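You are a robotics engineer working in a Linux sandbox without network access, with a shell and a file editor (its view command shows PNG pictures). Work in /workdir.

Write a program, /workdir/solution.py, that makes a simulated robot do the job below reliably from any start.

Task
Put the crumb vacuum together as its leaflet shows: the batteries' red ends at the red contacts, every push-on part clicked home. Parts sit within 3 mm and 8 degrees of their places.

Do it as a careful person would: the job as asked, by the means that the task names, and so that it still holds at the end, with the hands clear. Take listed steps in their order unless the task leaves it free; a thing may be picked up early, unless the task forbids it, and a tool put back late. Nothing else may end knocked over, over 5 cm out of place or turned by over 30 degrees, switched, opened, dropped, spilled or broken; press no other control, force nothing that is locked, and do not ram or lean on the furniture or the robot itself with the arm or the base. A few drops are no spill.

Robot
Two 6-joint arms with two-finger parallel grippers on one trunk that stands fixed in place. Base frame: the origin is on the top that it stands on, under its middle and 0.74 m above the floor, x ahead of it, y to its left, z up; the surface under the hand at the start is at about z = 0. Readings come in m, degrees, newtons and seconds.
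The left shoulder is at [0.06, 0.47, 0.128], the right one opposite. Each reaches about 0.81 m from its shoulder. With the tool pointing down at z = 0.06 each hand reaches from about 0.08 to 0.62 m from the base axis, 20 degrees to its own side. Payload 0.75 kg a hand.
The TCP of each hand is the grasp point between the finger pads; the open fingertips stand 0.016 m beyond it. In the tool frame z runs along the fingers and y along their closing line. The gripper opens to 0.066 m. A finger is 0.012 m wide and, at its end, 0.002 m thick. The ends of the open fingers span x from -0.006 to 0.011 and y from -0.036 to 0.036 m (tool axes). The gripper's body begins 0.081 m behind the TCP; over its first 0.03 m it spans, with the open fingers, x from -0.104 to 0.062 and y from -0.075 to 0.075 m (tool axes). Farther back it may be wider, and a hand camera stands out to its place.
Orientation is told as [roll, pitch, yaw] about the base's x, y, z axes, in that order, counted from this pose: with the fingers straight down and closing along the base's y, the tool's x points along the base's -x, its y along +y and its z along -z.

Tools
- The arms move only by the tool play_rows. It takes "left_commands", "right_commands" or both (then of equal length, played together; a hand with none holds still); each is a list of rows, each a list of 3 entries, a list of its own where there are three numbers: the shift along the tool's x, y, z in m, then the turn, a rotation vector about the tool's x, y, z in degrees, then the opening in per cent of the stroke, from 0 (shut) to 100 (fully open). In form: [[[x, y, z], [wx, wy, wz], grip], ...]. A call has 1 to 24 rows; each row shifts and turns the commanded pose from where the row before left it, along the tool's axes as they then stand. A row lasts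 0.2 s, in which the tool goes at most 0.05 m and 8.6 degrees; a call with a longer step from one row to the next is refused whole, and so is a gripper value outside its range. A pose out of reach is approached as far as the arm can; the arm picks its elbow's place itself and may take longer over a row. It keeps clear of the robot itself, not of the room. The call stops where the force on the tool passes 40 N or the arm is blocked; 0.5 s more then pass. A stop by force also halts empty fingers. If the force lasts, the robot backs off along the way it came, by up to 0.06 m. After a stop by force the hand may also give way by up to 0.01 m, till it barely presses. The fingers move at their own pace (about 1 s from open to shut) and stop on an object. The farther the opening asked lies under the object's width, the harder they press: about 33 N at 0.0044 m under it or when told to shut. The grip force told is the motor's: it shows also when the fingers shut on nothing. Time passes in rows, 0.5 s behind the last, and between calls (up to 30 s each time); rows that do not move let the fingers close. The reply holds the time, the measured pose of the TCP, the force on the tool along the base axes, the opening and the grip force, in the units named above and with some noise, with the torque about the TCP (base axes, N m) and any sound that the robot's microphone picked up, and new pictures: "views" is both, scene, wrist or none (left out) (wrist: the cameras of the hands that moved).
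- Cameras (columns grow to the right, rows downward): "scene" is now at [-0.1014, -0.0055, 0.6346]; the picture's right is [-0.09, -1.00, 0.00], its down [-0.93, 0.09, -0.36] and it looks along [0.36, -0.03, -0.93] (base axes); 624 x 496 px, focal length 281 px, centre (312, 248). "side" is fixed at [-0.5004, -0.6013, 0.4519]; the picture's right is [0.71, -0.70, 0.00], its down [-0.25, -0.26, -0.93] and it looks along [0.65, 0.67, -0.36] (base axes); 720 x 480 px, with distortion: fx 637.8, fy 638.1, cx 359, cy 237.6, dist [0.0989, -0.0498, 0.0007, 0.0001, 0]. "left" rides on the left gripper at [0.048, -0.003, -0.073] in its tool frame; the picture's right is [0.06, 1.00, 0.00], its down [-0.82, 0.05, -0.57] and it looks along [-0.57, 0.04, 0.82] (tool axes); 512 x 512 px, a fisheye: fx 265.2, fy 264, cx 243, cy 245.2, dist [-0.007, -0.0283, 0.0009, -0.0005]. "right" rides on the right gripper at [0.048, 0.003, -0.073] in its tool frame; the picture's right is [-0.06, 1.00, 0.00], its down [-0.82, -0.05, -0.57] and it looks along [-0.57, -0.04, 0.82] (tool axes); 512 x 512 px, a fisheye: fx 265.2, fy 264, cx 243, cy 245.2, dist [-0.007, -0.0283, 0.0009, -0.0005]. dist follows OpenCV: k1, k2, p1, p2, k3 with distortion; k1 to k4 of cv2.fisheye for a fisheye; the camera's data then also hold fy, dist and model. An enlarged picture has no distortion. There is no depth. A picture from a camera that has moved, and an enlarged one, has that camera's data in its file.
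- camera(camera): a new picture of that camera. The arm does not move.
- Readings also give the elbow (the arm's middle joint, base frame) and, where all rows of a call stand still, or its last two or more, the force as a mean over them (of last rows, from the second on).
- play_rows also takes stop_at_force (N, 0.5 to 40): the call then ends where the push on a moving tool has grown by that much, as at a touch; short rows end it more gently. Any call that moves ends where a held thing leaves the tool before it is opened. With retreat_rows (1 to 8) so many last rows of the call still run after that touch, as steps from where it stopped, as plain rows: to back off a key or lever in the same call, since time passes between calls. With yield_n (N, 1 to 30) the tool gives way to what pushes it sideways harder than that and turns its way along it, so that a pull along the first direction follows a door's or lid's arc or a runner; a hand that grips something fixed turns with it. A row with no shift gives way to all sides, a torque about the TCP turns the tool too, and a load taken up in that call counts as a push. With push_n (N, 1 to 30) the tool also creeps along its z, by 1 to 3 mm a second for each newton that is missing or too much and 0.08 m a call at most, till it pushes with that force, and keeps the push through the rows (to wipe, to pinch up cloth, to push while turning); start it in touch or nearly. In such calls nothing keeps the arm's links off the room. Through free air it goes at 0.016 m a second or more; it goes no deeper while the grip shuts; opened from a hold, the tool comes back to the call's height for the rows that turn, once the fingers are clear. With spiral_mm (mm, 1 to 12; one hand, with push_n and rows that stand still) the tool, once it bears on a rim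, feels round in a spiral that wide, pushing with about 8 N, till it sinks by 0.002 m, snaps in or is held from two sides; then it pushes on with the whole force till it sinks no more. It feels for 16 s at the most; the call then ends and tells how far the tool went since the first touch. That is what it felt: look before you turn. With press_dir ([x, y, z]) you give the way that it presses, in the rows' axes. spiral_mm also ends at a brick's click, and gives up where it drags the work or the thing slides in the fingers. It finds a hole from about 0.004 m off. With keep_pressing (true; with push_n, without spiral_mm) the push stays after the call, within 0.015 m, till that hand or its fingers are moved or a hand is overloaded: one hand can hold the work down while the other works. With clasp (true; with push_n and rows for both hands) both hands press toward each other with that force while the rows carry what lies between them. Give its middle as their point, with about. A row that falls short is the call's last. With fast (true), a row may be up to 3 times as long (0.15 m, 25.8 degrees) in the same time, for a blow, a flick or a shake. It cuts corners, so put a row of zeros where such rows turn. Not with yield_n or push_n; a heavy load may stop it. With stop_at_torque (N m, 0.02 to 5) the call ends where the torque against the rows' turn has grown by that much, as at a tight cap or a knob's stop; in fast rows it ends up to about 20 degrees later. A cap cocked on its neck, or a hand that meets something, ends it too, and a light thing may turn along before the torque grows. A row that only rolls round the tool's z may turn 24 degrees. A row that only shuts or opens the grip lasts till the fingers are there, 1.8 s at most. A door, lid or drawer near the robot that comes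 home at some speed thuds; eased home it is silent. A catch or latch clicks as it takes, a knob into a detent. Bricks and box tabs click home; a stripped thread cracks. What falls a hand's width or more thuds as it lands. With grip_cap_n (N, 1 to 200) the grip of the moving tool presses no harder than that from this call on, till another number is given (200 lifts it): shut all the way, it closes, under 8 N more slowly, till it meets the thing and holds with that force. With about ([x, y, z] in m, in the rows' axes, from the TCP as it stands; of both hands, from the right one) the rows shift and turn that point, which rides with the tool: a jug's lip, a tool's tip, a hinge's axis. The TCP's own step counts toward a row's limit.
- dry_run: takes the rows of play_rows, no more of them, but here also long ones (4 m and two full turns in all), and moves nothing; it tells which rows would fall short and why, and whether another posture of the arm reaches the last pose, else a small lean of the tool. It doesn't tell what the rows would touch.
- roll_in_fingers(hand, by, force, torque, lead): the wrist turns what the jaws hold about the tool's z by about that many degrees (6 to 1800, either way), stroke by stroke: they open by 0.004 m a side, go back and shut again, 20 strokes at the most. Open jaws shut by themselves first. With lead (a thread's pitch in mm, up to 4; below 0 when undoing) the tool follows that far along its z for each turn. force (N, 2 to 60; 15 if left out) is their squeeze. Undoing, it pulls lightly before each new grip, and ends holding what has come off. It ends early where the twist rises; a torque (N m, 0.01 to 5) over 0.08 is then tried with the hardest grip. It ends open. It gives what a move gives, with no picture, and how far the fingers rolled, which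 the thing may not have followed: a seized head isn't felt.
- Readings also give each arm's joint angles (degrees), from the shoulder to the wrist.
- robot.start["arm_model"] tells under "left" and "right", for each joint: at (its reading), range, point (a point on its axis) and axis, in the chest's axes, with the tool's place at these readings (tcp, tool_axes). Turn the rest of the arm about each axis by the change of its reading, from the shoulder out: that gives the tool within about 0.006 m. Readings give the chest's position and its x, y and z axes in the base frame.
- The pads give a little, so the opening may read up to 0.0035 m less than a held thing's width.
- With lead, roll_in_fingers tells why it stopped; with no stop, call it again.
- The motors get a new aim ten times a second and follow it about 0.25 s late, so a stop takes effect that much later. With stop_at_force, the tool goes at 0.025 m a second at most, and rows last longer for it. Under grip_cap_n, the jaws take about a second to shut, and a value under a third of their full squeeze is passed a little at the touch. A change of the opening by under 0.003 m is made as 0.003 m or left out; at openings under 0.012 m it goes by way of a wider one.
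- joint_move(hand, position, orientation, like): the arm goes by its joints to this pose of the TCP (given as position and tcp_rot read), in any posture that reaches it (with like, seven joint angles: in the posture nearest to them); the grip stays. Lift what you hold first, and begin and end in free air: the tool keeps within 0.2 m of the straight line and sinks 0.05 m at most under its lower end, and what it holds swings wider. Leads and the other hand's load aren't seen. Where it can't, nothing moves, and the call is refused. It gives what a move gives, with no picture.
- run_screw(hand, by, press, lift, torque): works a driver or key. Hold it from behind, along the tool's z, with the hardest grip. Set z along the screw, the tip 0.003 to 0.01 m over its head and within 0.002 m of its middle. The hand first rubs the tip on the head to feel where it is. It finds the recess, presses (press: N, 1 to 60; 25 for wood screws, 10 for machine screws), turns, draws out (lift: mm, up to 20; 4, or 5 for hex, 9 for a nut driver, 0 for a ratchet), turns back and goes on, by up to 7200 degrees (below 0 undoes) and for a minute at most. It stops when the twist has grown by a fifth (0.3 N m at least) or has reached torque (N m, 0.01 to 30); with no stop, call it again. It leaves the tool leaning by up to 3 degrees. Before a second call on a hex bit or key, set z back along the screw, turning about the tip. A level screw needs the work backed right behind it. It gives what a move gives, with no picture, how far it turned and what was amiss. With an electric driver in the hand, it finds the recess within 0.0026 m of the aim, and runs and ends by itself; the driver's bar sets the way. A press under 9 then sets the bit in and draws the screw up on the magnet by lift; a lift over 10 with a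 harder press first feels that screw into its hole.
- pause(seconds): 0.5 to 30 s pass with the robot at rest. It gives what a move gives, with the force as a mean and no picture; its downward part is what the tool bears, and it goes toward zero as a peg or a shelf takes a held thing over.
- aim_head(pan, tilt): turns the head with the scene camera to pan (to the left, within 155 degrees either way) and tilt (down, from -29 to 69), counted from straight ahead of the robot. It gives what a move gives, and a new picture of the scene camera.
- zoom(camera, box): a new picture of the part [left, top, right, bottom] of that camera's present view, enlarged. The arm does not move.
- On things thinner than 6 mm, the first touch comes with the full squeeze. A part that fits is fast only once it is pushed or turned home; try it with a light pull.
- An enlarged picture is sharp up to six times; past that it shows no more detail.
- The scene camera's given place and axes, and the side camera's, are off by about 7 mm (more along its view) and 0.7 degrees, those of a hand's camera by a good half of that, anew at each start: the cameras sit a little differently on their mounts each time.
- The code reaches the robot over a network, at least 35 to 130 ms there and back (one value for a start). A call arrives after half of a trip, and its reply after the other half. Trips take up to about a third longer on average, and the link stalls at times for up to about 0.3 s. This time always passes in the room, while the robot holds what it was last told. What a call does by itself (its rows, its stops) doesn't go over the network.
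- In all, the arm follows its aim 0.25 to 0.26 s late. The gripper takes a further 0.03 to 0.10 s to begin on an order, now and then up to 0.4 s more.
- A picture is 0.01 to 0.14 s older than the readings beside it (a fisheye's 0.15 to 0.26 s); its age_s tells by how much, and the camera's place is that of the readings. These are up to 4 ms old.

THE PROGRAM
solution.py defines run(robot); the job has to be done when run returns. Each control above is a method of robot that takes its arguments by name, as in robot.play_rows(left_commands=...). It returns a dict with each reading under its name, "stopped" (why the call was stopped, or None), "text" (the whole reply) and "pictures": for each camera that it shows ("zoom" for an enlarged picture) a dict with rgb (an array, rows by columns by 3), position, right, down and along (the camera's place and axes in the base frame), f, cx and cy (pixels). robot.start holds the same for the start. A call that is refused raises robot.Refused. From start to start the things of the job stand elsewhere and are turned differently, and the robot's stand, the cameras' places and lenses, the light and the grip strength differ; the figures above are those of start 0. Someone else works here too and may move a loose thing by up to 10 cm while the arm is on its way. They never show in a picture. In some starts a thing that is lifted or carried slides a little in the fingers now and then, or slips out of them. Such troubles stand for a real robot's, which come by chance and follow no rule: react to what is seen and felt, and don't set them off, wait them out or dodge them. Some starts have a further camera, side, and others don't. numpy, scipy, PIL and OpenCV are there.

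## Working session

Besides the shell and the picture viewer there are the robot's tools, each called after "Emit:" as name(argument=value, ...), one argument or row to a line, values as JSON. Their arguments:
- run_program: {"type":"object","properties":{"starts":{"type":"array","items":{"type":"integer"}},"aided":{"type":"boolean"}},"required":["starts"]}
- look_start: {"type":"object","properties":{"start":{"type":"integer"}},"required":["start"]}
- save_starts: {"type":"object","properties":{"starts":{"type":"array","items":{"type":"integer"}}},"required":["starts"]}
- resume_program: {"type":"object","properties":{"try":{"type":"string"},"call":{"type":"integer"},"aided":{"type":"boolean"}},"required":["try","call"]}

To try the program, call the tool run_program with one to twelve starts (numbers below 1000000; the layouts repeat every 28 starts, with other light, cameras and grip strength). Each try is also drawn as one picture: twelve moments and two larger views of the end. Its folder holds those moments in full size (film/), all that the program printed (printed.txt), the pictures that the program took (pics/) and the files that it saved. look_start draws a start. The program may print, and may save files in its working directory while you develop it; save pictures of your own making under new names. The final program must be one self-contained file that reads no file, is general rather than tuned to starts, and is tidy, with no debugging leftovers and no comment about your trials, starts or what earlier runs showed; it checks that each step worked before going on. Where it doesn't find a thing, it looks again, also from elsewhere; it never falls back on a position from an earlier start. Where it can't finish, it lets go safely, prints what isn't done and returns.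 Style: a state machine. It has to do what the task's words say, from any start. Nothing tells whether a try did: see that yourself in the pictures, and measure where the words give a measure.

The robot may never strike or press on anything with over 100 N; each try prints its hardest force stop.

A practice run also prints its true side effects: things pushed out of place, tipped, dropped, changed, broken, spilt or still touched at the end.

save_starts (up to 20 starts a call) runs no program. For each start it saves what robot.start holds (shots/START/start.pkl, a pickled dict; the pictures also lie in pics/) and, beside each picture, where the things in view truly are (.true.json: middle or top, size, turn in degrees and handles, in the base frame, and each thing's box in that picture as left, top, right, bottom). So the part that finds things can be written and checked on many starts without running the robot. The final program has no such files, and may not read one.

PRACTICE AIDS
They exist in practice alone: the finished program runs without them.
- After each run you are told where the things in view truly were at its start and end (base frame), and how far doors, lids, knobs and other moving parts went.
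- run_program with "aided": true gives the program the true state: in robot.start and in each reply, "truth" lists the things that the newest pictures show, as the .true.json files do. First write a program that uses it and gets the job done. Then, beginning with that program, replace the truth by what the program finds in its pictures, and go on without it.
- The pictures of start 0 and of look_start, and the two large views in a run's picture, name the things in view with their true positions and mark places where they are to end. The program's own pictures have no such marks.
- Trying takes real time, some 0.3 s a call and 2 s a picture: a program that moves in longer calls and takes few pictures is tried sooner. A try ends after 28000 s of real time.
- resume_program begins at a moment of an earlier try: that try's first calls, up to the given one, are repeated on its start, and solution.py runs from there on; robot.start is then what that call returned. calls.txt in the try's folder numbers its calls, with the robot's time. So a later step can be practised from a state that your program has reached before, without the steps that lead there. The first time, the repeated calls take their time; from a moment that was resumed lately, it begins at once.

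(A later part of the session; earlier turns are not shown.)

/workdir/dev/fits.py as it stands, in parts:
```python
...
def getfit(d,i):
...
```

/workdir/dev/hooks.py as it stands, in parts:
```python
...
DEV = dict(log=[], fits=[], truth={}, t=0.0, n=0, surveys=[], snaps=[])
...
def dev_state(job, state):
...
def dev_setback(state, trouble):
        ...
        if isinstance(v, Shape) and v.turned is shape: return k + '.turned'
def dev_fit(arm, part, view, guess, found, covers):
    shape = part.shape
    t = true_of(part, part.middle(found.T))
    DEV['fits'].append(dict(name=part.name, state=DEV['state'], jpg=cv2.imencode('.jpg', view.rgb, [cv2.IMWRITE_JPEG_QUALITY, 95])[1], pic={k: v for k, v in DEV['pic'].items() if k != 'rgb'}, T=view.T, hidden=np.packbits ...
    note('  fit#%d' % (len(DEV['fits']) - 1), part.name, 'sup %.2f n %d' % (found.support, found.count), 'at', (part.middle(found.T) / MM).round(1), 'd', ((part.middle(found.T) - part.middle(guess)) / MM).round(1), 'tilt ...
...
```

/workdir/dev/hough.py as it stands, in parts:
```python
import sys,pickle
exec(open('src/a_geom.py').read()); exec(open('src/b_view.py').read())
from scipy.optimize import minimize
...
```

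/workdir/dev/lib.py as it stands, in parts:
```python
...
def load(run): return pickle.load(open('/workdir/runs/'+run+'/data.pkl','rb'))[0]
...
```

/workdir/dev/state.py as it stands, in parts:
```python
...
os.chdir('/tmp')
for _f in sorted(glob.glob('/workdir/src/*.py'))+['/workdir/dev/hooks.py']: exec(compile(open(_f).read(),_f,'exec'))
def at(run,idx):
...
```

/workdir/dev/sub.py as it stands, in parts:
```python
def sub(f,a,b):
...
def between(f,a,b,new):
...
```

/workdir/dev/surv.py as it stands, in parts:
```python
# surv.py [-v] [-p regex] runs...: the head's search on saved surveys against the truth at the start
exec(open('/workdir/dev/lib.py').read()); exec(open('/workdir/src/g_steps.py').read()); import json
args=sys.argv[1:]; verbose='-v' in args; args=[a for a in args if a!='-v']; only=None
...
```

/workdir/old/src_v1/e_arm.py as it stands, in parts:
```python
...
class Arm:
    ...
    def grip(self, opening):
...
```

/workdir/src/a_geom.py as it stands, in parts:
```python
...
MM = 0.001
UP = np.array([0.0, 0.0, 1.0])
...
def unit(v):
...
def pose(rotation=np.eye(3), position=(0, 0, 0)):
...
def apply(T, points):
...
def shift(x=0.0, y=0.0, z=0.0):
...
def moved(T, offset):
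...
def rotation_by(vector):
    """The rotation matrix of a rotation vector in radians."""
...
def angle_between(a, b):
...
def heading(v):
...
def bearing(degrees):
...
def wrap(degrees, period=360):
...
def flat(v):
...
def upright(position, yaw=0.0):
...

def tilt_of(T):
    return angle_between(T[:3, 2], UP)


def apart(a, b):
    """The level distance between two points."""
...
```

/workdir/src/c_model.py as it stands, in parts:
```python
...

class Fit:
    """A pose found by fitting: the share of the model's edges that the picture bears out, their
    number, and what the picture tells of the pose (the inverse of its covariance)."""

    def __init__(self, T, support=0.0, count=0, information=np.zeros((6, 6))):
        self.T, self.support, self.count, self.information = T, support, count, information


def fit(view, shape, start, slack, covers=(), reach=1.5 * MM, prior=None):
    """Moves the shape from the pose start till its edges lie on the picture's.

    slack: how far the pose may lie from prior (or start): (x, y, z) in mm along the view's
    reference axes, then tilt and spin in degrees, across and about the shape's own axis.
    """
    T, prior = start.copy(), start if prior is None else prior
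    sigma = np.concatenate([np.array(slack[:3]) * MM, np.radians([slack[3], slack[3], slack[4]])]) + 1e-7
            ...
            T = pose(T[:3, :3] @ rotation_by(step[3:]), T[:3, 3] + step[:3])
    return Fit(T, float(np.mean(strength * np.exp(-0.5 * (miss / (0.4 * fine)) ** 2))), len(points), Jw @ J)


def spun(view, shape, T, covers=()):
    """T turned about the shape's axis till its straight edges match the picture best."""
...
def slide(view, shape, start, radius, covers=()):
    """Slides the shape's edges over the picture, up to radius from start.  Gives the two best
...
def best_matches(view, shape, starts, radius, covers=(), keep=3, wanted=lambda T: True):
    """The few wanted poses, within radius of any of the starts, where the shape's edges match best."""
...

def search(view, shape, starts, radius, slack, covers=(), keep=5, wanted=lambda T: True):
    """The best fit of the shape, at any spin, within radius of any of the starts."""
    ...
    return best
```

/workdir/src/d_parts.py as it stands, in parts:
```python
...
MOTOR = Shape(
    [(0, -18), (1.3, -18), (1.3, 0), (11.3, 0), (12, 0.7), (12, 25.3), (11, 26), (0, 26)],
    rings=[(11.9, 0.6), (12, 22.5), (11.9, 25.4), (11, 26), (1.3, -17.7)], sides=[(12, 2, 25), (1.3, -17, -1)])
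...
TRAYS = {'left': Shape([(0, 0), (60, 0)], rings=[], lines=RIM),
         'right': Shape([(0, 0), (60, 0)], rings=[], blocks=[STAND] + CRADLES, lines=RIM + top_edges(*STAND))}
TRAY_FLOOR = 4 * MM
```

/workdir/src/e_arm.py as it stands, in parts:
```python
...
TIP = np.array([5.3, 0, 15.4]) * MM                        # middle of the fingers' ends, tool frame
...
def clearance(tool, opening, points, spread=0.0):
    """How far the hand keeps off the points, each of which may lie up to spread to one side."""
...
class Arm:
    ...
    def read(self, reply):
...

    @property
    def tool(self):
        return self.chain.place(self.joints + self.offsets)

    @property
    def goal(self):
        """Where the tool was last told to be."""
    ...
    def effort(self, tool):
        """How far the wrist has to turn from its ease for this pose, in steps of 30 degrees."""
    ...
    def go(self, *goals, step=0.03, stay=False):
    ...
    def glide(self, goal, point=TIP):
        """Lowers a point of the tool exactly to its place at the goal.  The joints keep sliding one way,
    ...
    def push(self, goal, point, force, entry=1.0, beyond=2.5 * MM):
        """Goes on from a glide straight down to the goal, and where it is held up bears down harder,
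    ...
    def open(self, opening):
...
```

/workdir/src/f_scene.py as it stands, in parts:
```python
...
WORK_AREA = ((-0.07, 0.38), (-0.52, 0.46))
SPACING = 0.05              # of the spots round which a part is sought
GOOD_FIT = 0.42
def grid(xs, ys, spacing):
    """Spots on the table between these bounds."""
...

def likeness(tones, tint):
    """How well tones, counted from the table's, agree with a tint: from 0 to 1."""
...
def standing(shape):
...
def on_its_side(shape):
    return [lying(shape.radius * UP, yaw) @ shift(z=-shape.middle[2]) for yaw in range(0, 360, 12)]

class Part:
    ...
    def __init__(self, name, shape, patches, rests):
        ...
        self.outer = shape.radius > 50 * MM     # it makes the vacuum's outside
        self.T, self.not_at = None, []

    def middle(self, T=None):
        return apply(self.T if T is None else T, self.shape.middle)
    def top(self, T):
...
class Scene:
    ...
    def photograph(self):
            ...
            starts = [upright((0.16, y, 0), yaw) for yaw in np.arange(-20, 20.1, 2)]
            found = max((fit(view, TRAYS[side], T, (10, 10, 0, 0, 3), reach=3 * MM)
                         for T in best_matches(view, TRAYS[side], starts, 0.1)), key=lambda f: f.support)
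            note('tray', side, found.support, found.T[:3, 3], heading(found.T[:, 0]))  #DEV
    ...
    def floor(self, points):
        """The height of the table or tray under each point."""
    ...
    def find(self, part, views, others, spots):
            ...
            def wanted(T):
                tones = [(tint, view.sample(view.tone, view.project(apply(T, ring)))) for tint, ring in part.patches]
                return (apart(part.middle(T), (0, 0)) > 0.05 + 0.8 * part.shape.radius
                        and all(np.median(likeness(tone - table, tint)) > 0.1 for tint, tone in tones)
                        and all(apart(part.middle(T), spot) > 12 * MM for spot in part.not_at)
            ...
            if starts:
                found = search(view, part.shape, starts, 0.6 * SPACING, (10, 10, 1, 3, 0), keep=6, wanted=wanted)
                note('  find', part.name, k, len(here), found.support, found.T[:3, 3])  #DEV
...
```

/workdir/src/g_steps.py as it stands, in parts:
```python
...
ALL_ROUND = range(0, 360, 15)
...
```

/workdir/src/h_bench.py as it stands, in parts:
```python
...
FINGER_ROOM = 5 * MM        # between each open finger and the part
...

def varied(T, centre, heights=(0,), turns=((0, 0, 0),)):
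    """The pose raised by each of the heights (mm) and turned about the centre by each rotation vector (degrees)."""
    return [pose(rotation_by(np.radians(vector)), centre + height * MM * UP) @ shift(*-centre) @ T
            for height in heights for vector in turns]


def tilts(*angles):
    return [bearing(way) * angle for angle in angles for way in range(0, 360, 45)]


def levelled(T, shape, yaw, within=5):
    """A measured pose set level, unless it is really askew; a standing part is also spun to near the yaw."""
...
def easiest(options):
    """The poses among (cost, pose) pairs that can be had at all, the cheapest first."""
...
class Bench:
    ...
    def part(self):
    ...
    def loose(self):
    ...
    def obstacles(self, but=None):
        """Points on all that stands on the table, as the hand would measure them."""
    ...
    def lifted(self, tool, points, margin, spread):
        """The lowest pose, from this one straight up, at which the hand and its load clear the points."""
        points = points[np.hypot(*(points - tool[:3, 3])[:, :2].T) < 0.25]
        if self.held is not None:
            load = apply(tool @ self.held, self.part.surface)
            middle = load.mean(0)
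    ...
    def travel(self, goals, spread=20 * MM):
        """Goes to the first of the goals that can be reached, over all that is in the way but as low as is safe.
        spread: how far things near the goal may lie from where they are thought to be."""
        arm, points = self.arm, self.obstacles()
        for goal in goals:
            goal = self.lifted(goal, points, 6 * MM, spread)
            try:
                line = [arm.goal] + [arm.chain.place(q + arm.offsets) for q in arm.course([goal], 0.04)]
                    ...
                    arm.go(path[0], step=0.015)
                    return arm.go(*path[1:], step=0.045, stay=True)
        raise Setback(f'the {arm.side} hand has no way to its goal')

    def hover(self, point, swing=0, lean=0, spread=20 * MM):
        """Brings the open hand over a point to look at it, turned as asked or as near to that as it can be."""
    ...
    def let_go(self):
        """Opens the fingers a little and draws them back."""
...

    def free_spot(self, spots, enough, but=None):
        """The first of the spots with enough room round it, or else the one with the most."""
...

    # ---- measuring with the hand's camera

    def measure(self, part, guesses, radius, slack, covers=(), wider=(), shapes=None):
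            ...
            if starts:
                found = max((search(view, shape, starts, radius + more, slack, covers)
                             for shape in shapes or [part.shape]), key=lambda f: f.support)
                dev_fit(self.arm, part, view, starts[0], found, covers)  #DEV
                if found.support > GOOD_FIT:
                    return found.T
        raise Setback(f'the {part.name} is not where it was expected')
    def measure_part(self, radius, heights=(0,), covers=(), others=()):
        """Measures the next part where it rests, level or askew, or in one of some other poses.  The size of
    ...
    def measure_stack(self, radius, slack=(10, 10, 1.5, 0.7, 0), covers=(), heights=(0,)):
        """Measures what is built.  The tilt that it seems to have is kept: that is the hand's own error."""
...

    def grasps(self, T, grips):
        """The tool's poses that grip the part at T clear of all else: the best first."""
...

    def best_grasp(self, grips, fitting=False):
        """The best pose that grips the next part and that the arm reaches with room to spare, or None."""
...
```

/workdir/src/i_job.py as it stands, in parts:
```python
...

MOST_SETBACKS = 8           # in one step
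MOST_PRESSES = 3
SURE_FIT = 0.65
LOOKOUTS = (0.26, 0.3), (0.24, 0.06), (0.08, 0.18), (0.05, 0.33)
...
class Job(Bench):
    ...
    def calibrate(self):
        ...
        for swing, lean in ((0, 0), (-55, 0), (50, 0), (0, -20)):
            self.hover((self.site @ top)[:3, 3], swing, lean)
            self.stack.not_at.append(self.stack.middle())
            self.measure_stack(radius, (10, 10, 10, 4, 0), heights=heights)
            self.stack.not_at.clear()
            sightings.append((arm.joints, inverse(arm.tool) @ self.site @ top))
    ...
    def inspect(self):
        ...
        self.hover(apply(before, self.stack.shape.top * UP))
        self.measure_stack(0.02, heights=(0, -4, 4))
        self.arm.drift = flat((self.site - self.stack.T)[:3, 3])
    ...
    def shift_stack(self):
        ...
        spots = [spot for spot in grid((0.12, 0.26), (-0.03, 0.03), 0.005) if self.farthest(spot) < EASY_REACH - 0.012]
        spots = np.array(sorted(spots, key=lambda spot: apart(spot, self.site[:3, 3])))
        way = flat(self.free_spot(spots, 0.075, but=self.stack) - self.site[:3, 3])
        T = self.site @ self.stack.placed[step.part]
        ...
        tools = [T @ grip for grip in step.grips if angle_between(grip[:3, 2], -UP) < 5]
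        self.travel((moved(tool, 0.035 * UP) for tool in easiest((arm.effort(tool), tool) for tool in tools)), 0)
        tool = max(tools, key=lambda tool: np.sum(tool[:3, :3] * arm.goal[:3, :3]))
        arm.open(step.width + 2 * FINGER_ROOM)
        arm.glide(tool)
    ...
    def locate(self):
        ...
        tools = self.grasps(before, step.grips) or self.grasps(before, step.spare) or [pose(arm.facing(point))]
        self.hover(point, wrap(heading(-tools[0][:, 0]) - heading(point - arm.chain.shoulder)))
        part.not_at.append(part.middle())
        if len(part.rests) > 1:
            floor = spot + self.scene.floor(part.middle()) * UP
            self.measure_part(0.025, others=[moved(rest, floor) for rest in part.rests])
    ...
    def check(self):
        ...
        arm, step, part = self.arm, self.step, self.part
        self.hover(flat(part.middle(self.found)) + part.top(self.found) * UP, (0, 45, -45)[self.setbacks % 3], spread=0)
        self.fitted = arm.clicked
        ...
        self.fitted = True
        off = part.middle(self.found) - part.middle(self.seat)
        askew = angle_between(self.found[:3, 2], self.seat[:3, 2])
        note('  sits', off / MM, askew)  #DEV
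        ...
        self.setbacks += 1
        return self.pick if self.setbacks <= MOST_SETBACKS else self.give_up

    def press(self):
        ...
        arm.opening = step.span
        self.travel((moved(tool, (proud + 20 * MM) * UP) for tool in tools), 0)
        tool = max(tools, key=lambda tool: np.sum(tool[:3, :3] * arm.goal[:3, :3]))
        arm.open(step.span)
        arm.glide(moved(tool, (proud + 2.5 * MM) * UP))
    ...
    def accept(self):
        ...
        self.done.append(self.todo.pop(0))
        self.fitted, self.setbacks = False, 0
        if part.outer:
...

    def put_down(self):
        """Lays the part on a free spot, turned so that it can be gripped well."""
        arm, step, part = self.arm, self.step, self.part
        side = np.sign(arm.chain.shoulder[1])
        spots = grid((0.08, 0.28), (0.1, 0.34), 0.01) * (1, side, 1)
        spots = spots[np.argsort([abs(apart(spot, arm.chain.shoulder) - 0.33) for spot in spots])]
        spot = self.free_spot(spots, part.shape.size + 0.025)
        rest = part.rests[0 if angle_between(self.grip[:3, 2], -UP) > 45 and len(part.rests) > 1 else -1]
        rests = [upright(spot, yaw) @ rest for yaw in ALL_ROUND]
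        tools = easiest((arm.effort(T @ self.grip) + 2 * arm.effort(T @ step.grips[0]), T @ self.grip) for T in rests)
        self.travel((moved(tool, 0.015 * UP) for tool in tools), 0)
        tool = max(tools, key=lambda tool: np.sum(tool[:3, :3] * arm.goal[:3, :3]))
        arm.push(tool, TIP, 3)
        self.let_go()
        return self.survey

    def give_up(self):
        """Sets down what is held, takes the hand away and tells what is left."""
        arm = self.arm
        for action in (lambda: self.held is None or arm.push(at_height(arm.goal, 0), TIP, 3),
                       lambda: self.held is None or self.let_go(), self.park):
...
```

```bash
cd /workdir; cat dev/lib.py | head -20; cat > /tmp/t2.py <<'E'
exec(open('/workdir/dev/fits.py').read().split("if __name__")[0])
import time
def slack_of(f):
    if f['name']=='dust pot':
        return {'calibrate':(10,10,10,4,0),'carry':(3,3,1.5,.7,0)}.get(f['state'],(10,10,1.5,.7,0))
    if f['state']=='carry' : return (3,3,3,4,0)
    return (10,10,.5 if tilt_of(f['found'])>45 else 3,3,0)
def polish(view,shape,best,slack,covers,prior):
    for _ in range(4):
        T=best.T; mid=apply(T,shape.middle)
        starts=[moved(T,2.5*MM*bearing(a)) for a in range(0,360,60)]
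        starts+=[moved(T,unit(mid-view.eye)*s*min(slack[2],4)*MM) for s in(-1,1)]
        starts+=varied(T,mid,(0,),[UP*5,-UP*5] if tilt_of(T)>45 else [bearing(a)*slack[3] for a in range(0,360,90)])
        b=max((fit(view,shape,S,slack,covers,prior=prior) for S in starts),key=lambda f:f.support)
        if b.support<best.support+0.02: break
        best=b
    return best
for run in sys.argv[1:]:
  for path in sorted(glob.glob('/workdir/runs/%s*/data.pkl'%run)):
    d=pickle.load(open(path,'rb'))
    for i,f in enumerate(d['fits']):
        if f['support']<0.62 and f['shape'] is not None:
            f,v,S,cov=getfit(d,i); sl=slack_of(f); t0=time.time()
            prior=f['found']
            b0=fit(v,S.turned,f['found'],sl,cov,reach=.7*MM); b=polish(v,S.turned,b0,sl,cov,prior)
            if b is not b0 or f['support']<.5: print(path.split('/')[-2],i,f['name'],f['state'],'%.2f (%.2f) -> %.2f'%(f['support'],b0.support,b.support),((apply(b.T,S.middle)-apply(f['found'],S.middle))/MM).round(1),'tilt %.1f->%.1f'%(tilt_of(f['found']),tilt_of(b.T)),'%.1fs'%(time.time()-t0))
E
python3 /tmp/t2.py 033 035
```

```text
import sys,pickle,glob,time,re,os
for _f in sorted(glob.glob('/workdir/src/[a-f]_*.py')): exec(compile(open(_f).read(),_f,'exec'))
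np.set_printoptions(precision=4,suppress=True,linewidth=170)
def tr(p):
    t=p['truth']; return t['things'] if isinstance(t,dict) else t
def truth(p,n): return [x for x in tr(p) if x['name']==n][-1]
def load(run): return pickle.load(open('/workdir/runs/'+run+'/data.pkl','rb'))[0]
def overlay(v,items,size=500,text='',crop=True,pad=12,gamma=0.75):
    pts=[]
    for it in items:
        P,t=visible_edges(v,it[0],it[1],it[2] if len(it)>2 else ()); pts.append(v.project(apply(it[1],P)) if len(P) else np.zeros((0,2)))
    A=np.concatenate(pts)
    if crop and len(A):
        lo=A.min(0)-pad; hi=A.max(0)+pad; c=(lo+hi)/2; h=(hi-lo).max()/2
    else: c=np.array([v.width,v.height])/2; h=max(v.width,v.height)/2
    s=size/(2*h); M=np.array([[s,0,size/2-s*c[0]],[0,s,size/2-s*c[1]]])
    im=cv2.warpAffine(v.rgb[...,::-1].copy(),M,(size,size),flags=cv2.INTER_CUBIC); im=(255*(im/255.)**gamma).astype(np.uint8)
    for k,p in enumerate(pts):
        for q in p@M[:,:2].T+M[:,2]: cv2.circle(im,(int(q[0]*8),int(q[1]*8)),5,[(0,255,255),(255,0,255),(0,255,0),(255,255,0)][k%4],-1,cv2.LINE_AA,3)
    for k,l in enumerate(text.split('\n')): cv2.putText(im,l,(3,12+13*k),0,0.42,(0,0,0),3); cv2.putText(im,l,(3,12+13*k),0,0.42,(255,255,255),1)Traceback (most recent call last):
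  File "/tmp/t2.py", line 25, in <module>
    b0=fit(v,S.turned,f['found'],sl,cov,reach=.7*MM); b=polish(v,S.turned,b0,sl,cov,prior)
                                                        ~~~~~~^^^^^^^^^^^^^^^^^^^^^^^^^^^^
  File "/tmp/t2.py", line 13, in polish
    starts+=varied(T,mid,(0,),[UP*5,-UP*5] if tilt_of(T)>45 else [bearing(a)*slack[3] for a in range(0,360,90)])
            ^^^^^^
NameError: name 'varied' is not defined
```

```bash
cd /workdir; sed -i 's/\[a-f\]_/[a-h]_/' dev/lib.py; python3 /tmp/t2.py 033 035
```

```text
033_start0 86 dust pot carry 0.32 (0.32) -> 0.83 [-1.4 -0.5 -0.2] tilt 0.1->0.2 2.6s
033_start13 67 second battery locate 0.53 (0.56) -> 0.88 [-0.1  0.9 -0. ] tilt 88.6->88.0 0.5s
033_start16 0 dust pot calibrate 0.29 (0.29) -> 0.68 [-6.3 -4.9 -5.7] tilt 2.4->2.1 2.7s
033_start26 0 dust pot calibrate 0.10 (0.10) -> 0.10 [-0.  -0.  -0.1] tilt 0.6->0.9 1.0s
033_start26 24 dust pot carry 0.20 (0.22) -> 0.78 [ 1.1 -2.6  0.1] tilt 0.0->0.1 1.4s
033_start26 32 fan housing check 0.50 (0.49) -> 0.49 [ 0. -0.  0.] tilt 0.2->0.3 1.0s
033_start9 5 inlet valve locate 0.11 (0.10) -> 0.10 [0.  0.1 0.2] tilt 0.1->0.2 0.5s
033_start9 6 inlet valve locate 0.18 (0.18) -> 0.18 [0.4 0.1 0.2] tilt 7.6->7.3 0.3s
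033_start9 52 motor locate 0.30 (0.30) -> 0.30 [ 0.1 -0.1  0.1] tilt 89.5->88.7 0.4s
033_start9 53 motor locate 0.38 (0.40) -> 0.40 [ 0.2 -0.   0.1] tilt 79.7->78.5 0.4s
033_start9 68 first battery check 0.60 (0.61) -> 0.75 [0.2 0.7 0. ] tilt 86.9->86.3 1.0s
035_start18 0 dust pot calibrate 0.41 (0.43) -> 0.67 [ 0.4 -0.8  4.1] tilt 4.3->6.1 1.9s
035_start18 6 dust pot inspect 0.33 (0.35) -> 0.69 [ 2.8 -2.7  2.9] tilt 0.1->0.2 2.9s
035_start18 7 dust pot inspect 0.34 (0.35) -> 0.35 [0.  0.3 0.4] tilt 0.1->0.2 1.0s
035_start18 8 dust pot inspect 0.32 (0.34) -> 0.67 [ 2.9 -2.8  2.5] tilt 0.1->0.2 2.5s
035_start18 25 dust pot check 0.55 (0.58) -> 0.87 [-0.2  0.6  0.3] tilt 1.7->0.4 2.3s
035_start18 59 dust pot check 0.36 (0.34) -> 0.68 [-0.2 -1.6 -0.3] tilt 0.7->0.3 2.6s
035_start18 60 dust pot inspect 0.57 (0.61) -> 0.67 [ 0.2  0.5 -2.1] tilt 0.1->0.4 2.3s
035_start18 61 motor locate 0.52 (0.52) -> 0.54 [ 0.3 -2.1  0. ] tilt 90.8->90.9 0.6s
035_start18 62 motor locate 0.49 (0.50) -> 0.50 [ 0. -0.  0.] tilt 90.3->90.3 0.3s
035_start18 63 motor pick 0.41 (0.42) -> 0.46 [-0.  -1.9 -0. ] tilt 88.9->87.5 1.2s
035_start18 67 motor locate 0.33 (0.33) -> 0.33 [ 0. -0. -0.] tilt 90.2->90.3 0.4s
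035_start18 68 motor locate 0.30 (0.29) -> 0.29 [ 0. -0.  0.] tilt 72.0->71.9 0.4s
035_start22 18 dust pot check 0.50 (0.51) -> 0.82 [-0.5  0.5  0.9] tilt 1.2->0.2 2.6s
035_start22 74 motor locate 0.41 (0.41) -> 0.41 [-0.  -0.  -0.1] tilt 90.1->90.2 0.4s
035_start22 75 motor locate 0.37 (0.38) -> 0.38 [ 0.   0.  -0.2] tilt 15.8->15.6 0.4s
035_start22 112 motor locate 0.40 (0.40) -> 0.40 [ 0.1  0.1 -0. ] tilt 89.5->89.2 0.3s
035_start22 113 motor locate 0.34 (0.38) -> 0.38 [ 0.   0.1 -1.2] tilt 16.1->15.7 0.4s
035_start22 137 motor locate 0.41 (0.42) -> 0.72 [-0.2 -0.4  0.3] tilt 90.0->87.9 0.6s
035_start22 138 motor locate 0.40 (0.42) -> 0.42 [ 0.  -0.   0.5] tilt 10.5->10.8 0.4s
035_start26 0 dust pot calibrate 0.34 (0.37) -> 0.54 [0.8 1.9 6.2] tilt 2.6->3.0 1.7s
035_start26 15 mesh filter locate 0.12 (0.14) -> 0.14 [0.2 0.1 0. ] tilt 3.2->3.5 0.7s
035_start26 16 mesh filter locate 0.13 (0.14) -> 0.14 [-0.1 -0.3 -0.1] tilt 14.7->14.9 0.7s
035_start26 25 fan housing locate 0.40 (0.40) -> 0.54 [ 0.4 -1.9 -3.2] tilt 3.0->0.6 1.5s
035_start26 77 motor locate 0.35 (0.37) -> 0.45 [-0.4  0.4  0.1] tilt 90.6->89.0 0.7s
035_start26 78 motor locate 0.21 (0.24) -> 0.32 [ 3.8 -2.1 -0. ] tilt 104.5->104.5 1.0s
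035_start26 137 motor locate 0.46 (0.50) -> 0.70 [-0.3 -0.3  0.3] tilt 89.5->87.5 0.7s
```

```bash
cd /workdir; cat > /tmp/t3.py <<'E'
exec(open('/workdir/dev/fits.py').read().split("if __name__")[0])
d=pickle.load(open(glob.glob('/workdir/runs/035_start22/data.pkl')[0],'rb'))
for i in (74,112,137):
    f,v,S,cov=getfit(d,i); g=f['guess']; spot=flat(apply(g,S.middle))+4*MM*UP
    starts=[g]+[moved(r,spot) for r in on_its_side(MOTOR)+standing(MOTOR)]
    ms=sorted((m for T in starts for m in slide(v,S,T,0.025)),key=lambda m:-m[0])
    print(i,f['truth']['centre'],f['truth']['yaw']-90)
    for s,T in ms[:12]:
        r=fit(v,S,T,(10,10,3,3,0)); print('   %.2f'%s,(apply(T,S.middle)/MM).round(),'%.0f %.0f'%(heading(T[:,2]),tilt_of(T)),'-> %.2f'%r.support)
E
python3 /tmp/t3.py
```

```text
74 [0.191, -0.153, 0.016] 78.0
   0.54 [ 176. -142.   16.] -12 90 -> 0.41
   0.50 [ 179. -142.   16.] -12 90 -> 0.32
   0.48 [ 196. -129.   16.] 84 90 -> 0.31
   0.48 [ 189. -156.   16.] 84 90 -> 0.37
   0.41 [ 181. -139.   16.] -24 90 -> 0.30
   0.41 [ 189. -153.   16.] 72 90 -> 0.72
   0.41 [ 198. -129.   16.] 72 90 -> 0.37
   0.39 [ 172. -145.   16.] 0 90 -> 0.31
   0.39 [ 183. -150.   26.] 0 0 -> 0.27
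   0.39 [ 176. -145.   16.] 0 90 -> 0.23
   0.39 [ 177. -139.   16.] -24 90 -> 0.26
   0.38 [ 183. -152.   26.] -131 0 -> 0.29
112 [0.192, -0.15, 0.016] 76.0
   0.60 [ 177. -139.   16.] -12 90 -> 0.41
   0.53 [ 181. -140.   16.] -12 90 -> 0.32
   0.47 [ 189. -153.   16.] 72 90 -> 0.34
   0.45 [ 190. -151.   16.] 84 90 -> 0.41
   0.44 [ 201. -145.   16.] 168 90 -> 0.25
   0.42 [ 195. -143.   16.] 168 90 -> 0.23
   0.42 [ 177. -135.   16.] -24 90 -> 0.29
   0.42 [ 190. -151.   16.] 72 90 -> 0.59
   0.41 [ 199. -129.   16.] 84 90 -> 0.25
   0.41 [ 181. -137.   16.] -24 90 -> 0.29
   0.40 [ 176. -143.   16.] 0 90 -> 0.23
   0.39 [ 191. -150.   26.] 0 0 -> 0.33
137 [0.17, -0.148, 0.016] -102.0
   0.56 [ 169. -146.   16.] 84 90 -> 0.42
   0.54 [ 155. -135.   16.] -12 90 -> 0.39
   0.50 [ 155. -138.   16.] 0 90 -> 0.27
   0.49 [ 155. -131.   16.] -12 90 -> 0.37
   0.47 [ 169. -149.   16.] 84 90 -> 0.38
   0.46 [ 152. -138.   16.] 0 90 -> 0.37
   0.43 [ 168. -147.   16.] 72 90 -> 0.65
   0.41 [ 168. -149.   16.] 72 90 -> 0.38
   0.40 [ 173. -139.   16.] 168 90 -> 0.27
   0.40 [ 157. -132.   16.] -24 90 -> 0.23
   0.39 [ 179. -140.   16.] 168 90 -> 0.24
   0.38 [ 164. -143.   16.] 60 90 -> 0.23
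```

```bash
cd /workdir; grep -n "information\|\.count" src/*.py dev/*.py | cut -c1-160; cat > /tmp/e1.py <<'E'
exec(open('/workdir/dev/sub.py').read())
J='i_job.py'; H='h_bench.py'; G='g_steps.py'; A='e_arm.py'; C='c_model.py'; F='f_scene.py'; GE='a_geom.py'
between(H,"def varied(","def levelled(","")
sub(GE,'''def tilt_of(T):''','''def varied(T, centre, heights=(0,), turns=((0, 0, 0),)):
    """The pose raised by each of the heights (mm) and turned about the centre by each rotation vector (degrees)."""
    return [pose(rotation_by(np.radians(vector)), centre + height * MM * UP) @ shift(*-centre) @ T
            for height in heights for vector in turns]


def tilts(*angles, ways=8):
    return [bearing(way) * angle for angle in angles for way in np.arange(ways) * 360 / ways]


def tilt_of(T):''')
between(C,"class Fit:","def fit(",'''class Fit:
    """A pose found by fitting: the share of the model's edges that the picture bears out, and their number."""

    def __init__(self, T, support=0.0, count=0, prior=None):
        self.T, self.support, self.count, self.prior = T, support, count, prior


def best_of(fits):
    return max(fits, key=lambda found: found.support)


''')
sub(C,"len(points), Jw @ J)","len(points), prior)")
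between(C,"def search(",None,'''def shaken(view, shape, found, slack, covers):
    """A fit may cling to the wrong ones of edges that run side by side; so it is tried again from close by."""
    while found.count:
        T, middle = found.T, apply(found.T, shape.middle)
        starts = [moved(T, offset) for offset in tilts(2.5 * MM, ways=6)]
        starts += [moved(T, unit(middle - view.eye) * way * min(slack[2], 4) * MM) for way in (-1, 1)]
        starts += varied(T, middle, turns=[5 * UP, -5 * UP] if tilt_of(T) > 45 else tilts(slack[3], ways=4))
        starts += [T for _, T in slide(view, shape, T, 6 * MM, covers)]
        best = best_of(fit(view, shape, T, slack, covers, prior=found.prior) for T in starts)
        if best.support < found.support + 0.02:
            break
        found = best
    return found


def search(view, shape, starts, radius, slack, covers=(), keep=6, wanted=lambda T: True, doubts=()):
    """The best fit of the shape, at any spin, within radius of any of the starts.  As long as its support is
    under the next of the doubts, one more of the fits is shaken."""
    turned, unspun = shape.turned, (*slack[:4], 0)
    poses = best_matches(view, turned, starts, radius, covers, keep, wanted) + [T for T in starts[:1] if wanted(T)]
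    fits = sorted((fit(view, turned, T, unspun, covers) for T in poses), key=lambda found: -found.support)
    best = fits[0] if fits else Fit(starts[0])
    for rival, doubt in zip(fits, doubts):
        if best.support < doubt:
            best = best_of([best, shaken(view, turned, rival, unspun, covers)])
    if shape.period and best.count:
        best = fit(view, shape, spun(view, shape, best.T, covers), (*slack[:4], 3), covers, 0.7 * MM)
    return best


''')
sub(F,"for yaw in range(0, 360, 12)]","for yaw in range(0, 360, 8)]")
sub(F,"""            found = max((fit(view, TRAYS[side], T, (10, 10, 0, 0, 3), reach=3 * MM)
                         for T in best_matches(view, TRAYS[side], starts, 0.1)), key=lambda f: f.support)""","""            found = best_of(fit(view, TRAYS[side], T, (10, 10, 0, 0, 3), reach=3 * MM)
                            for T in best_matches(view, TRAYS[side], starts, 0.1))""")
sub(F,", keep=6, wanted=wanted)",", wanted=wanted)")
sub(H,"""                found = max((search(view, shape, starts, radius + more, slack, covers)
                             for shape in shapes or [part.shape]), key=lambda f: f.support)
                dev_fit(self.arm, part, view, starts[0], found, covers)  #DEV
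""","""                found = best_of(search(view, shape, starts, radius + more, slack, covers, 6 + len(starts) // 8,
                                       doubts=(0.7, 0.55, 0.5)) for shape in shapes or [part.shape])
                dev_fit(self.arm, part, view, starts[0], found, covers, (starts, radius + more, slack))  #DEV
""")
s=open('/workdir/dev/hooks.py').read().replace("guess, found, covers):","guess, found, covers, how=None):").replace("tool=arm.tool, truth=t))","tool=arm.tool, truth=t, how=how))"); open('/workdir/dev/hooks.py','w').write(s)
E
python3 /tmp/e1.py; cat > /tmp/t3.py <<'E'
exec(open('/workdir/dev/fits.py').read().split("if __name__")[0])
d=pickle.load(open(glob.glob('/workdir/runs/035_start22/data.pkl')[0],'rb'))
for i in (74,112,137):
    f,v,S,cov=getfit(d,i); g=f['guess']; spot=flat(apply(g,S.middle))+4*MM*UP; t0=time.time()
    starts=[g]+[moved(r,spot) for r in on_its_side(MOTOR)+standing(MOTOR)]
    r=search(v,S,starts,.025,(10,10,3,3,0),(),6+len(starts)//8,doubts=(.7,.55,.5))
    print(i,f['truth']['centre'],f['truth']['yaw']-90,(apply(r.T,S.middle)/MM).round(),'%.0f %.0f'%(heading(r.T[:,2]),tilt_of(r.T)),'-> %.2f'%r.support,time.time()-t0)
for run,ii in (('035_start18',(0,6,7,8)),('035_start26',(0,25)),('033_start16',(0,)),('033_start26',(0,))):
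  d=pickle.load(open(glob.glob('/workdir/runs/%s/data.pkl'%run)[0],'rb'))
  for i in ii:
    f,v,S,cov=getfit(d,i); g=f['guess']; t0=time.time(); cal=f['state']=='calibrate'
    r=search(v,S,varied(g,S.middle,(0,-5,5,-10,10,-15,15) if cal else (0,-4,4)),.045 if cal else .025,(10,10,10,4,0) if cal else (10,10,1.5,.7,0),(),doubts=(.7,.55,.5))
    print(run,i,f['truth']['centre'],(apply(r.T,S.middle)/MM).round(),'%.1f'%(tilt_of(r.T)),'-> %.2f'%r.support,time.time()-t0)
E
python3 /tmp/t3.py
```

```text
src/c_model.py:166:    def __init__(self, T, support=0.0, count=0, information=np.zeros((6, 6))):
src/c_model.py:167:        self.T, self.support, self.count, self.information = T, support, count, information
src/c_model.py:260:    if shape.period and best.count:
dev/hooks.py:79:    note('  fit#%d' % (len(DEV['fits']) - 1), part.name, 'sup %.2f n %d' % (found.support, found.count), 'at', (part.middle(found.T) / MM).round
dev/sub.py:2:    s=open('/workdir/src/'+f).read(); assert s.count(a)==1,(f,a,s.count(a)); open('/workdir/src/'+f,'w').write(s.replace(a,b))
dev/sub.py:4:    s=open('/workdir/src/'+f).read(); assert s.count(a)==1,(f,a,s.count(a)); i=s.index(a); j=s.index(b,i+len(a)) if b else len(s); open('/workdir/s
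dev/t1.py:19:        print(run,i,p['tag'],'%.2f'%f.support,f.count,((f.T[:3,3]-c)*1000).round(1),np.degrees(f.T[:2,2]).round(1),'%.1fs'%(time.time()-t0))
dev/t34.py:10:    print(i,f['name'],'%.2f -> %.2f'%(f['support'],r.support),r.count,(r.T-g)[:3,3]*1000,'tilt %.1f'%tilt_of(r.T),'%.2fs'%(time.time()-t))
dev/t35.py:9:for a in best[:6]: print('%.2f'%a.support,a.count,apply(a.T,(0,0,0.09))*1000,'%.1f'%tilt_of(a.T),heading(a.T[:,0])-heading(g[:,0]))
dev/t4.py:16:      if f.support>0.45 and f.count>80: out.append((run,i,p['side'],t['name'],c,f.T,f.support,p['reading'],v.T,p['cmd']))
74 [0.191, -0.153, 0.016] 78.0 [ 190. -154.   17.] 75 89 -> 0.73 2.1489791870117188
112 [0.192, -0.15, 0.016] 76.0 [ 191. -152.   17.] 74 89 -> 0.73 1.9886829853057861
137 [0.17, -0.148, 0.016] -102.0 [ 169. -148.   17.] 76 89 -> 0.75 2.3024280071258545
035_start18 0 [0.257, 0.019, 0.021] [268.  20.  16.] 6.0 -> 0.67 3.335592269897461
035_start18 6 [0.207, 0.007, 0.021] [219.   5.  20.] 0.2 -> 0.69 1.8662102222442627
035_start18 7 [0.207, 0.007, 0.021] [218.   5.  20.] 0.2 -> 0.69 1.8766589164733887
035_start18 8 [0.207, 0.007, 0.021] [219.   4.  20.] 0.2 -> 0.67 3.004972219467163
035_start26 0 [0.254, 0.014, 0.021] [248.  14.  21.] 3.0 -> 0.54 4.388095855712891
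035_start26 25 [0.228, 0.307, 0.02] [230. 312.  20.] 1.5 -> 0.52 4.38339900970459
033_start16 0 [0.153, 0.017, 0.021] [148.  15.  25.] 2.1 -> 0.68 7.845670461654663
033_start26 0 [0.158, 0.014, 0.021] [161.  17.  34.] 4.2 -> 0.39 12.857853651046753
```

```bash
cd /workdir; cat > /tmp/e1.py <<'E'
exec(open('/workdir/dev/sub.py').read())
J='i_job.py'; H='h_bench.py'; G='g_steps.py'; A='e_arm.py'; C='c_model.py'; F='f_scene.py'; GE='a_geom.py'
sub(H,"if found.support > GOOD_FIT:\n                    return found.T","if found.support > part.good_fit:\n                    return found.T")
sub(F,"""        self.T, self.not_at = None, []
""","""        self.good_fit = GOOD_FIT + 0.08 * (shape.radius < 20 * MM)      # few edges are sooner matched by chance
        self.T, self.not_at = None, []
""")
sub(F,"""                return (apart(part.middle(T), (0, 0)) > 0.05 + 0.8 * part.shape.radius
                        and all(""","""                return (in_work_area(part.middle(T), part.shape.radius)
                        and all(""")
sub(F,'''def likeness(''','''def in_work_area(point, radius):
    """Whether a part of this radius can stand at the point: in front of the leaflet and clear of the robot."""
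    return (all(low < value < high for value, (low, high) in zip(point, WORK_AREA))
            and all(apart(point, spot) > room + 0.8 * radius for spot, room in ROBOT_FEET))


def likeness(''')
sub(F,"""SPACING = 0.05 ""","""ROBOT_FEET = ((0, 0), 0.05), ((0.06, 0.47), 0.07), ((0.06, -0.47), 0.07)       # middle and radius of each
SPACING = 0.05 """)
between(H,"    def free_spot(","    # ---- measuring",'''    def free_spots(self, spots, enough, but=None):
        """The spots, set on their floors: first those with enough room round them, then those with the most."""
        points = self.obstacles(but)
        room = KDTree(points[points[:, 2] > 2 * TRAY_FLOOR, :2]).query(np.array(spots)[:, :2])[0]
        spots = np.array(spots)[np.argsort(-np.minimum(room, enough), kind='stable')]
        return spots + self.scene.floor(spots - self.arm.drift)[:, None] * UP

''')
between(H,"    def grasps(","    def best_grasp",'''    def grip_cost(self, tool, points):
        """How awkward it is to grip the next part with the tool so, among these points; infinite if impossible."""
        lean, slope = angle_between(tool[:3, 2], -UP), abs(angle_between(tool[:3, 1], UP) - 90)
        if lean > 65 or slope > 25:
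            return np.inf
        room = clearance(tool, self.step.width + 2 * FINGER_ROOM, points) / MM
        if room < -2:
            return np.inf
        return self.arm.effort(tool) + slope / 3 + min(lean, abs(lean - 30)) / 15 - 3 * min(room, 5)

    def grasps(self, T, grips):
        """The tool's poses that grip the part at T clear of all else: the best first."""
        points = self.obstacles(self.part)
        return easiest((self.grip_cost(T @ grip, points), T @ grip) for grip in grips)

''')
sub(J,"""        spots = np.array(sorted(spots, key=lambda spot: apart(spot, self.site[:3, 3])))
        way = flat(self.free_spot(spots, 0.075, but=self.stack) - self.site[:3, 3])""","""        spots.sort(key=lambda spot: apart(spot, self.site[:3, 3]))
        way = flat(self.free_spots(spots, 0.075, but=self.stack)[0] - self.site[:3, 3])""")
between(J,"    def put_down(","    def give_up",'''    def put_down(self):
        """Lays the part on a new, free spot, turned so that it can be gripped well."""
        arm, step, part = self.arm, self.step, self.part
        shoulder, points = arm.chain.shoulder, self.obstacles()
        spots = [spot for spot in grid((0.08, 0.3), (0.1, 0.36), 0.02) * (1, np.sign(shoulder[1]), 1)
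                 if apart(spot, part.middle(self.found)) > 0.03]
        spots.sort(key=lambda spot: abs(apart(spot, shoulder) - 0.3))
        rest = part.rests[0 if angle_between(self.grip[:3, 2], -UP) > 45 else -1]
        rests = [upright(spot, yaw) @ rest for spot in self.free_spots(spots, part.shape.size + 0.025)[:12:3]
                 for yaw in ALL_ROUND]
        tools = easiest((self.grip_cost(T @ self.grip, points) + 2 * min(self.grip_cost(T @ step.grips[0], points), 50),
                         T @ self.grip) for T in rests)
        tool = self.approach(tools, 0.02)
        arm.glide(moved(tool, 2.5 * MM * UP))
        arm.push(tool, TIP, 3)
        self.let_go()
        self.setbacks += 1
        return self.plan if self.sighted else self.survey

''')
sub(H,'''        spread: how far things near the goal may lie from where they are thought to be."""
        arm, points = self.arm, self.obstacles()
        for goal in goals:
            goal = self.lifted(goal, points, 6 * MM, spread)
''','''        spread: how far things near the goal may lie from where they are thought to be.  Gives the goal's number."""
        arm, points = self.arm, self.obstacles()
        for number, goal in enumerate(goals):
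            goal = self.lifted(goal, points, 6 * MM, spread)
''')
sub(H,"""                    return arm.go(*path[1:], step=0.045, stay=True)
""","""                    arm.go(*path[1:], step=0.045, stay=True)
                    return number
""")
sub(H,'''    def hover(''','''    def approach(self, tools, height):
        """Goes to a height over the first of these poses of the tool that can be reached, and gives that pose."""
        return tools[self.travel((moved(tool, height * UP) for tool in tools), 0)]

    def hover(''')
sub(J,"""        self.travel((moved(tool, 0.035 * UP) for tool in easiest((arm.effort(tool), tool) for tool in tools)), 0)
        tool = max(tools, key=lambda tool: np.sum(tool[:3, :3] * arm.goal[:3, :3]))
""","""        tool = self.approach(easiest((arm.effort(tool), tool) for tool in tools), 0.035)
""")
sub(J,"""        self.travel((moved(tool, (proud + 20 * MM) * UP) for tool in tools), 0)
        tool = max(tools, key=lambda tool: np.sum(tool[:3, :3] * arm.goal[:3, :3]))
""","""        tool = self.approach(tools, proud + 20 * MM)
""")
sub(J,"self.measure_stack(0.02, heights=(0, -4, 4))","self.measure_stack(0.035, heights=(0, -4, 4))")
sub(J,"""        self.hover(point, wrap(heading(-tools[0][:, 0]) - heading(point - arm.chain.shoulder)))
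        part.not_at.append(part.middle())
""","""        part.not_at.append(part.middle())
        self.hover(point, wrap(heading(-tools[0][:, 0]) - heading(point - arm.chain.shoulder)))
""")
sub(J,"""            self.hover((self.site @ top)[:3, 3], swing, lean)
            self.stack.not_at.append(self.stack.middle())
""","""            self.stack.not_at.append(self.stack.middle())
            self.hover((self.site @ top)[:3, 3], swing, lean)
""")
E
python3 /tmp/e1.py; sed -n '/^class Job/,/def calibrate/p' src/i_job.py
```

```text
class Job(Bench):
    """The state machine: each state is a method that returns the next one."""

    def __init__(self, robot):
        super().__init__(robot)
        self.sighted = False        # the hand has measured the stack since the head last looked
        self.astray = False         # the stack stands too far from an arm that has to build on it
        self.fitted = False         # the part has been let go on the stack
        self.felt = []              # how far it stood over its seat after each push with the fingertips
        self.setbacks = self.misses = 0

    def run(self):
        state = self.prepare
        state = dev_job(self, state)  #DEV
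        while state:
            state = dev_state(self, state)  #DEV
            try:
                state = state()
            except (Setback, self.robot.Refused) as trouble:
                print(f'Setback in "{state.__name__}": {trouble}')
                dev_setback(state, trouble)  #DEV
                self.setbacks += 1
                state = self.recover if self.setbacks <= MOST_SETBACKS else self.give_up

    # ---- getting the lie of the land

    def prepare(self):
        """Both hands go out of the head's view and learn how their cameras sit."""
        for arm in self.arms:
            arm.go(at_height(arm.goal, 0.25), PARKED[arm.side], step=0.045)
            arm.anchor()
            arm.find_fingers()
        return self.survey

    def survey(self):
        """The head finds the stack and the loose parts."""
        self.park()
        self.scene.photograph()
        self.scene.find_all([self.stack] + [step.part for step in self.todo])
        dev_survey(self)  #DEV
        self.sighted = False
        return self.plan

    def look_around(self):
        """The hands look from above for what the head hasn't found."""
        missing = self.stack if self.stack.T is None else self.part
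        others = [part for part in self.loose() + [self.stack] if part.T is not None]
        missing.not_at.clear()
        best, spots = Fit(None, GOOD_FIT), grid(*WORK_AREA, SPACING)
        for self.arm in self.arms:
            side = np.sign(self.arm.chain.shoulder[1])
            for x, y in LOOKOUTS:
                if best.support < SURE_FIT:
                    self.hover(np.array([x, side * y, 0.14]))
                    near = spots[np.linalg.norm(spots - (x, side * y, 0), axis=1) < 0.16]
                    found = self.scene.find(missing, [self.arm.look()], others, near)
                    if found.support > best.support:
                        best, missing.T = found, moved(found.T, -self.arm.drift)
            self.park()
        if missing.T is None:
            raise Setback(f'the {missing.name} is nowhere to be seen')
        return self.plan

    def plan(self):
        """Chooses the hand for the next step, and sees that it knows where the stack stands."""
        if not self.todo:
            return self.finish
        if self.stack.T is None or self.part.T is None:
            return self.survey if self.sighted else self.look_around
        arm, work = self.nearest_arm(self.part.middle()), self.locate
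        place = self.site[:3, 3] if self.sighted else self.stack.middle()
        self.astray |= apart(place, arm.chain.shoulder) > REACH
        self.astray |= self.sighted and len(self.done) == 1 and self.farthest(place) > EASY_REACH
        if self.astray:
            arm, work = self.nearest_arm(self.stack.middle()), self.shift_stack
        if self.sighted:
            return work if arm is self.arm else self.survey
        self.arm, self.site = arm, upright(self.stack.T[:3, 3] + arm.drift, heading(self.site[:, 0]))
        return self.inspect if arm.calibrated else self.calibrate

    def calibrate(self):
```

```bash
cd /workdir; cat > /tmp/e1.py <<'E'
exec(open('/workdir/dev/sub.py').read())
J='i_job.py'; H='h_bench.py'; G='g_steps.py'; A='e_arm.py'; C='c_model.py'; F='f_scene.py'; GE='a_geom.py'
sub(J,"MOST_SETBACKS = 8           # in one step\nMOST_PRESSES = 3\n","MOST_STATES = 120           # that one step of the leaflet may go through\nMOST_PRESSES = 3\nCHECK_SWINGS = (0, 45, -45)     # the sides from which a fitted part is looked at, one after the other\n")
sub(J,"        self.setbacks = self.misses = 0\n","        self.states = self.misses = self.looks = 0\n")
between(J,"        while state:\n","    # ---- getting the lie",'''        while state:
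            self.states += 1
            if self.states > MOST_STATES:
                state = self.give_up
            state = dev_state(self, state)  #DEV
            try:
                state = state()
            except (Setback, self.robot.Refused) as trouble:
                print(f'Setback in "{state.__name__}": {trouble}')
                dev_setback(state, trouble)  #DEV
                state = self.recover

''')
sub(J,"""        missing = self.stack if self.stack.T is None else self.part
        others = [part for part in self.loose() + [self.stack] if part.T is not None]
""","""        missing = self.stack if self.stack.lost else self.part
        others = [part for part in self.loose() + [self.stack] if part.T is not None and part is not missing]
""")
sub(J,"Fit(None, GOOD_FIT), grid","Fit(None, missing.good_fit), grid")
sub(J,"if self.stack.T is None or self.part.T is None:","if self.stack.lost or self.part.lost:")
sub(F,'''    def middle(self, T=None):''','''    @property
    def lost(self):
        """Whether the head has no place for it, or has been wrong about it twice."""
        return self.T is None or len(self.not_at) > 1

    def middle(self, T=None):''')
between(J,'''        self.hover(flat(part.middle(self.found)) + part.top(self.found) * UP, (0, 45, -45)''',"        off = part.middle(self.found) - part.middle(self.seat)\n        askew",'''        swing, radius, before = CHECK_SWINGS[self.looks], (6 + 10 * self.looks) * MM, self.site
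        self.looks += 1
        self.hover(flat(part.middle(self.found)) + part.top(self.found) * UP, swing, spread=0)
        if not part.outer:
            self.measure_stack(radius, covers=[(part.shape, self.found)])
        over = (part.middle(self.found) - part.middle(self.seat))[2]
        seated = moved(self.found, flat((self.site - before)[:3, 3]) - over * UP)
        self.found = levelled(seated, part.shape, heading(self.found[:, 0]))
        self.measure_part(radius, np.arange(0, max(over / MM, 0) + 4, 3), [(self.stack.shape, self.site)])
        self.looks = 0
''')
sub(J,"""        self.setbacks += 1
        return self.pick if self.setbacks <= MOST_SETBACKS else self.give_up
""","""        return self.pick
""")
sub(J,"self.fitted, self.setbacks = False, 0","self.fitted, self.states, self.looks = False, 0, 0")
sub(J,"""        self.setbacks += 1
        return self.plan if self.sighted""","""        return self.plan if self.sighted""")
between(J,"        if self.held is not None:\n            return self.put_down","    def put_down",'''        if self.fitted and self.looks < len(CHECK_SWINGS):
            return self.check
        if self.fitted and arm.clicked:
            return self.accept
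        self.sighted, self.fitted, self.looks = False, False, 0
        if self.held is not None:
            return self.put_down
        return self.survey if all(arm.mount is not None for arm in self.arms) else self.prepare

''')
E
python3 /tmp/e1.py; grep -n "setbacks" src/*.py; ./build.sh; sed -n '/def check/,/def press/p;/def recover/,/def give_up/p' src/i_job.py
```

```text
1856 solution.py
    def check(self):
        """Looks how the part sits.  It is done once it has clicked, or lies flush if it has no catch."""
        arm, step, part = self.arm, self.step, self.part
        swing, radius, before = CHECK_SWINGS[self.looks], (6 + 10 * self.looks) * MM, self.site
        self.looks += 1
        self.hover(flat(part.middle(self.found)) + part.top(self.found) * UP, swing, spread=0)
        if not part.outer:
            self.measure_stack(radius, covers=[(part.shape, self.found)])
        over = (part.middle(self.found) - part.middle(self.seat))[2]
        seated = moved(self.found, flat((self.site - before)[:3, 3]) - over * UP)
        self.found = levelled(seated, part.shape, heading(self.found[:, 0]))
        self.measure_part(radius, np.arange(0, max(over / MM, 0) + 4, 3), [(self.stack.shape, self.site)])
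        self.looks = 0
        off = part.middle(self.found) - part.middle(self.seat)
        askew = angle_between(self.found[:3, 2], self.seat[:3, 2])
        note('  sits', off / MM, askew)  #DEV
        entered = askew < 6 and off[2] < step.entry - 2 * MM and np.hypot(*off[:2]) < (8 if part.outer else 3.5) * MM
        flush = off[2] < 1.5 * MM or min(self.felt, default=1) < 2.5 * MM
        if arm.clicked or entered and flush and (not step.snaps or len(self.felt) == MOST_PRESSES):
            return self.accept
        if entered and len(self.felt) < MOST_PRESSES:
            return self.press
        print(f'The {part.name} is not in its seat and is taken up again.')
        return self.pick

    def press(self):
    def recover(self):
        """Gets the hand clear and goes on from what it then holds and sees."""
        arm = self.arm
        if self.held is not None:
            arm.shut(self.step.soft)
            if arm.width < self.step.width / 2:
                self.found, self.held = arm.tool @ self.held, None
                self.fitted = apart(self.part.middle(self.found), self.site[:3, 3]) < 0.04
        if self.held is None:
            arm.open(arm.width + 6 * MM)
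        arm.ease()
        arm.rise(0.025)
        if self.fitted and self.looks < len(CHECK_SWINGS):
            return self.check
        if self.fitted and arm.clicked:
            return self.accept
        self.sighted, self.fitted, self.looks = False, False, 0
        if self.held is not None:
            return self.put_down
        return self.survey if all(arm.mount is not None for arm in self.arms) else self.prepare

    def put_down(self):
        """Lays the part on a new, free spot, turned so that it can be gripped well."""
        arm, step, part = self.arm, self.step, self.part
        shoulder, points = arm.chain.shoulder, self.obstacles()
        spots = [spot for spot in grid((0.08, 0.3), (0.1, 0.36), 0.02) * (1, np.sign(shoulder[1]), 1)
                 if apart(spot, part.middle(self.found)) > 0.03]
        spots.sort(key=lambda spot: abs(apart(spot, shoulder) - 0.3))
        rest = part.rests[0 if angle_between(self.grip[:3, 2], -UP) > 45 else -1]
        rests = [upright(spot, yaw) @ rest for spot in self.free_spots(spots, part.shape.size + 0.025)[:12:3]
                 for yaw in ALL_ROUND]
        tools = easiest((self.grip_cost(T @ self.grip, points) + 2 * min(self.grip_cost(T @ step.grips[0], points), 50),
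                         T @ self.grip) for T in rests)
        tool = self.approach(tools, 0.02)
        arm.glide(moved(tool, 2.5 * MM * UP))
        arm.push(tool, TIP, 3)
        self.let_go()
        return self.plan if self.sighted else self.survey

    def give_up(self):
```

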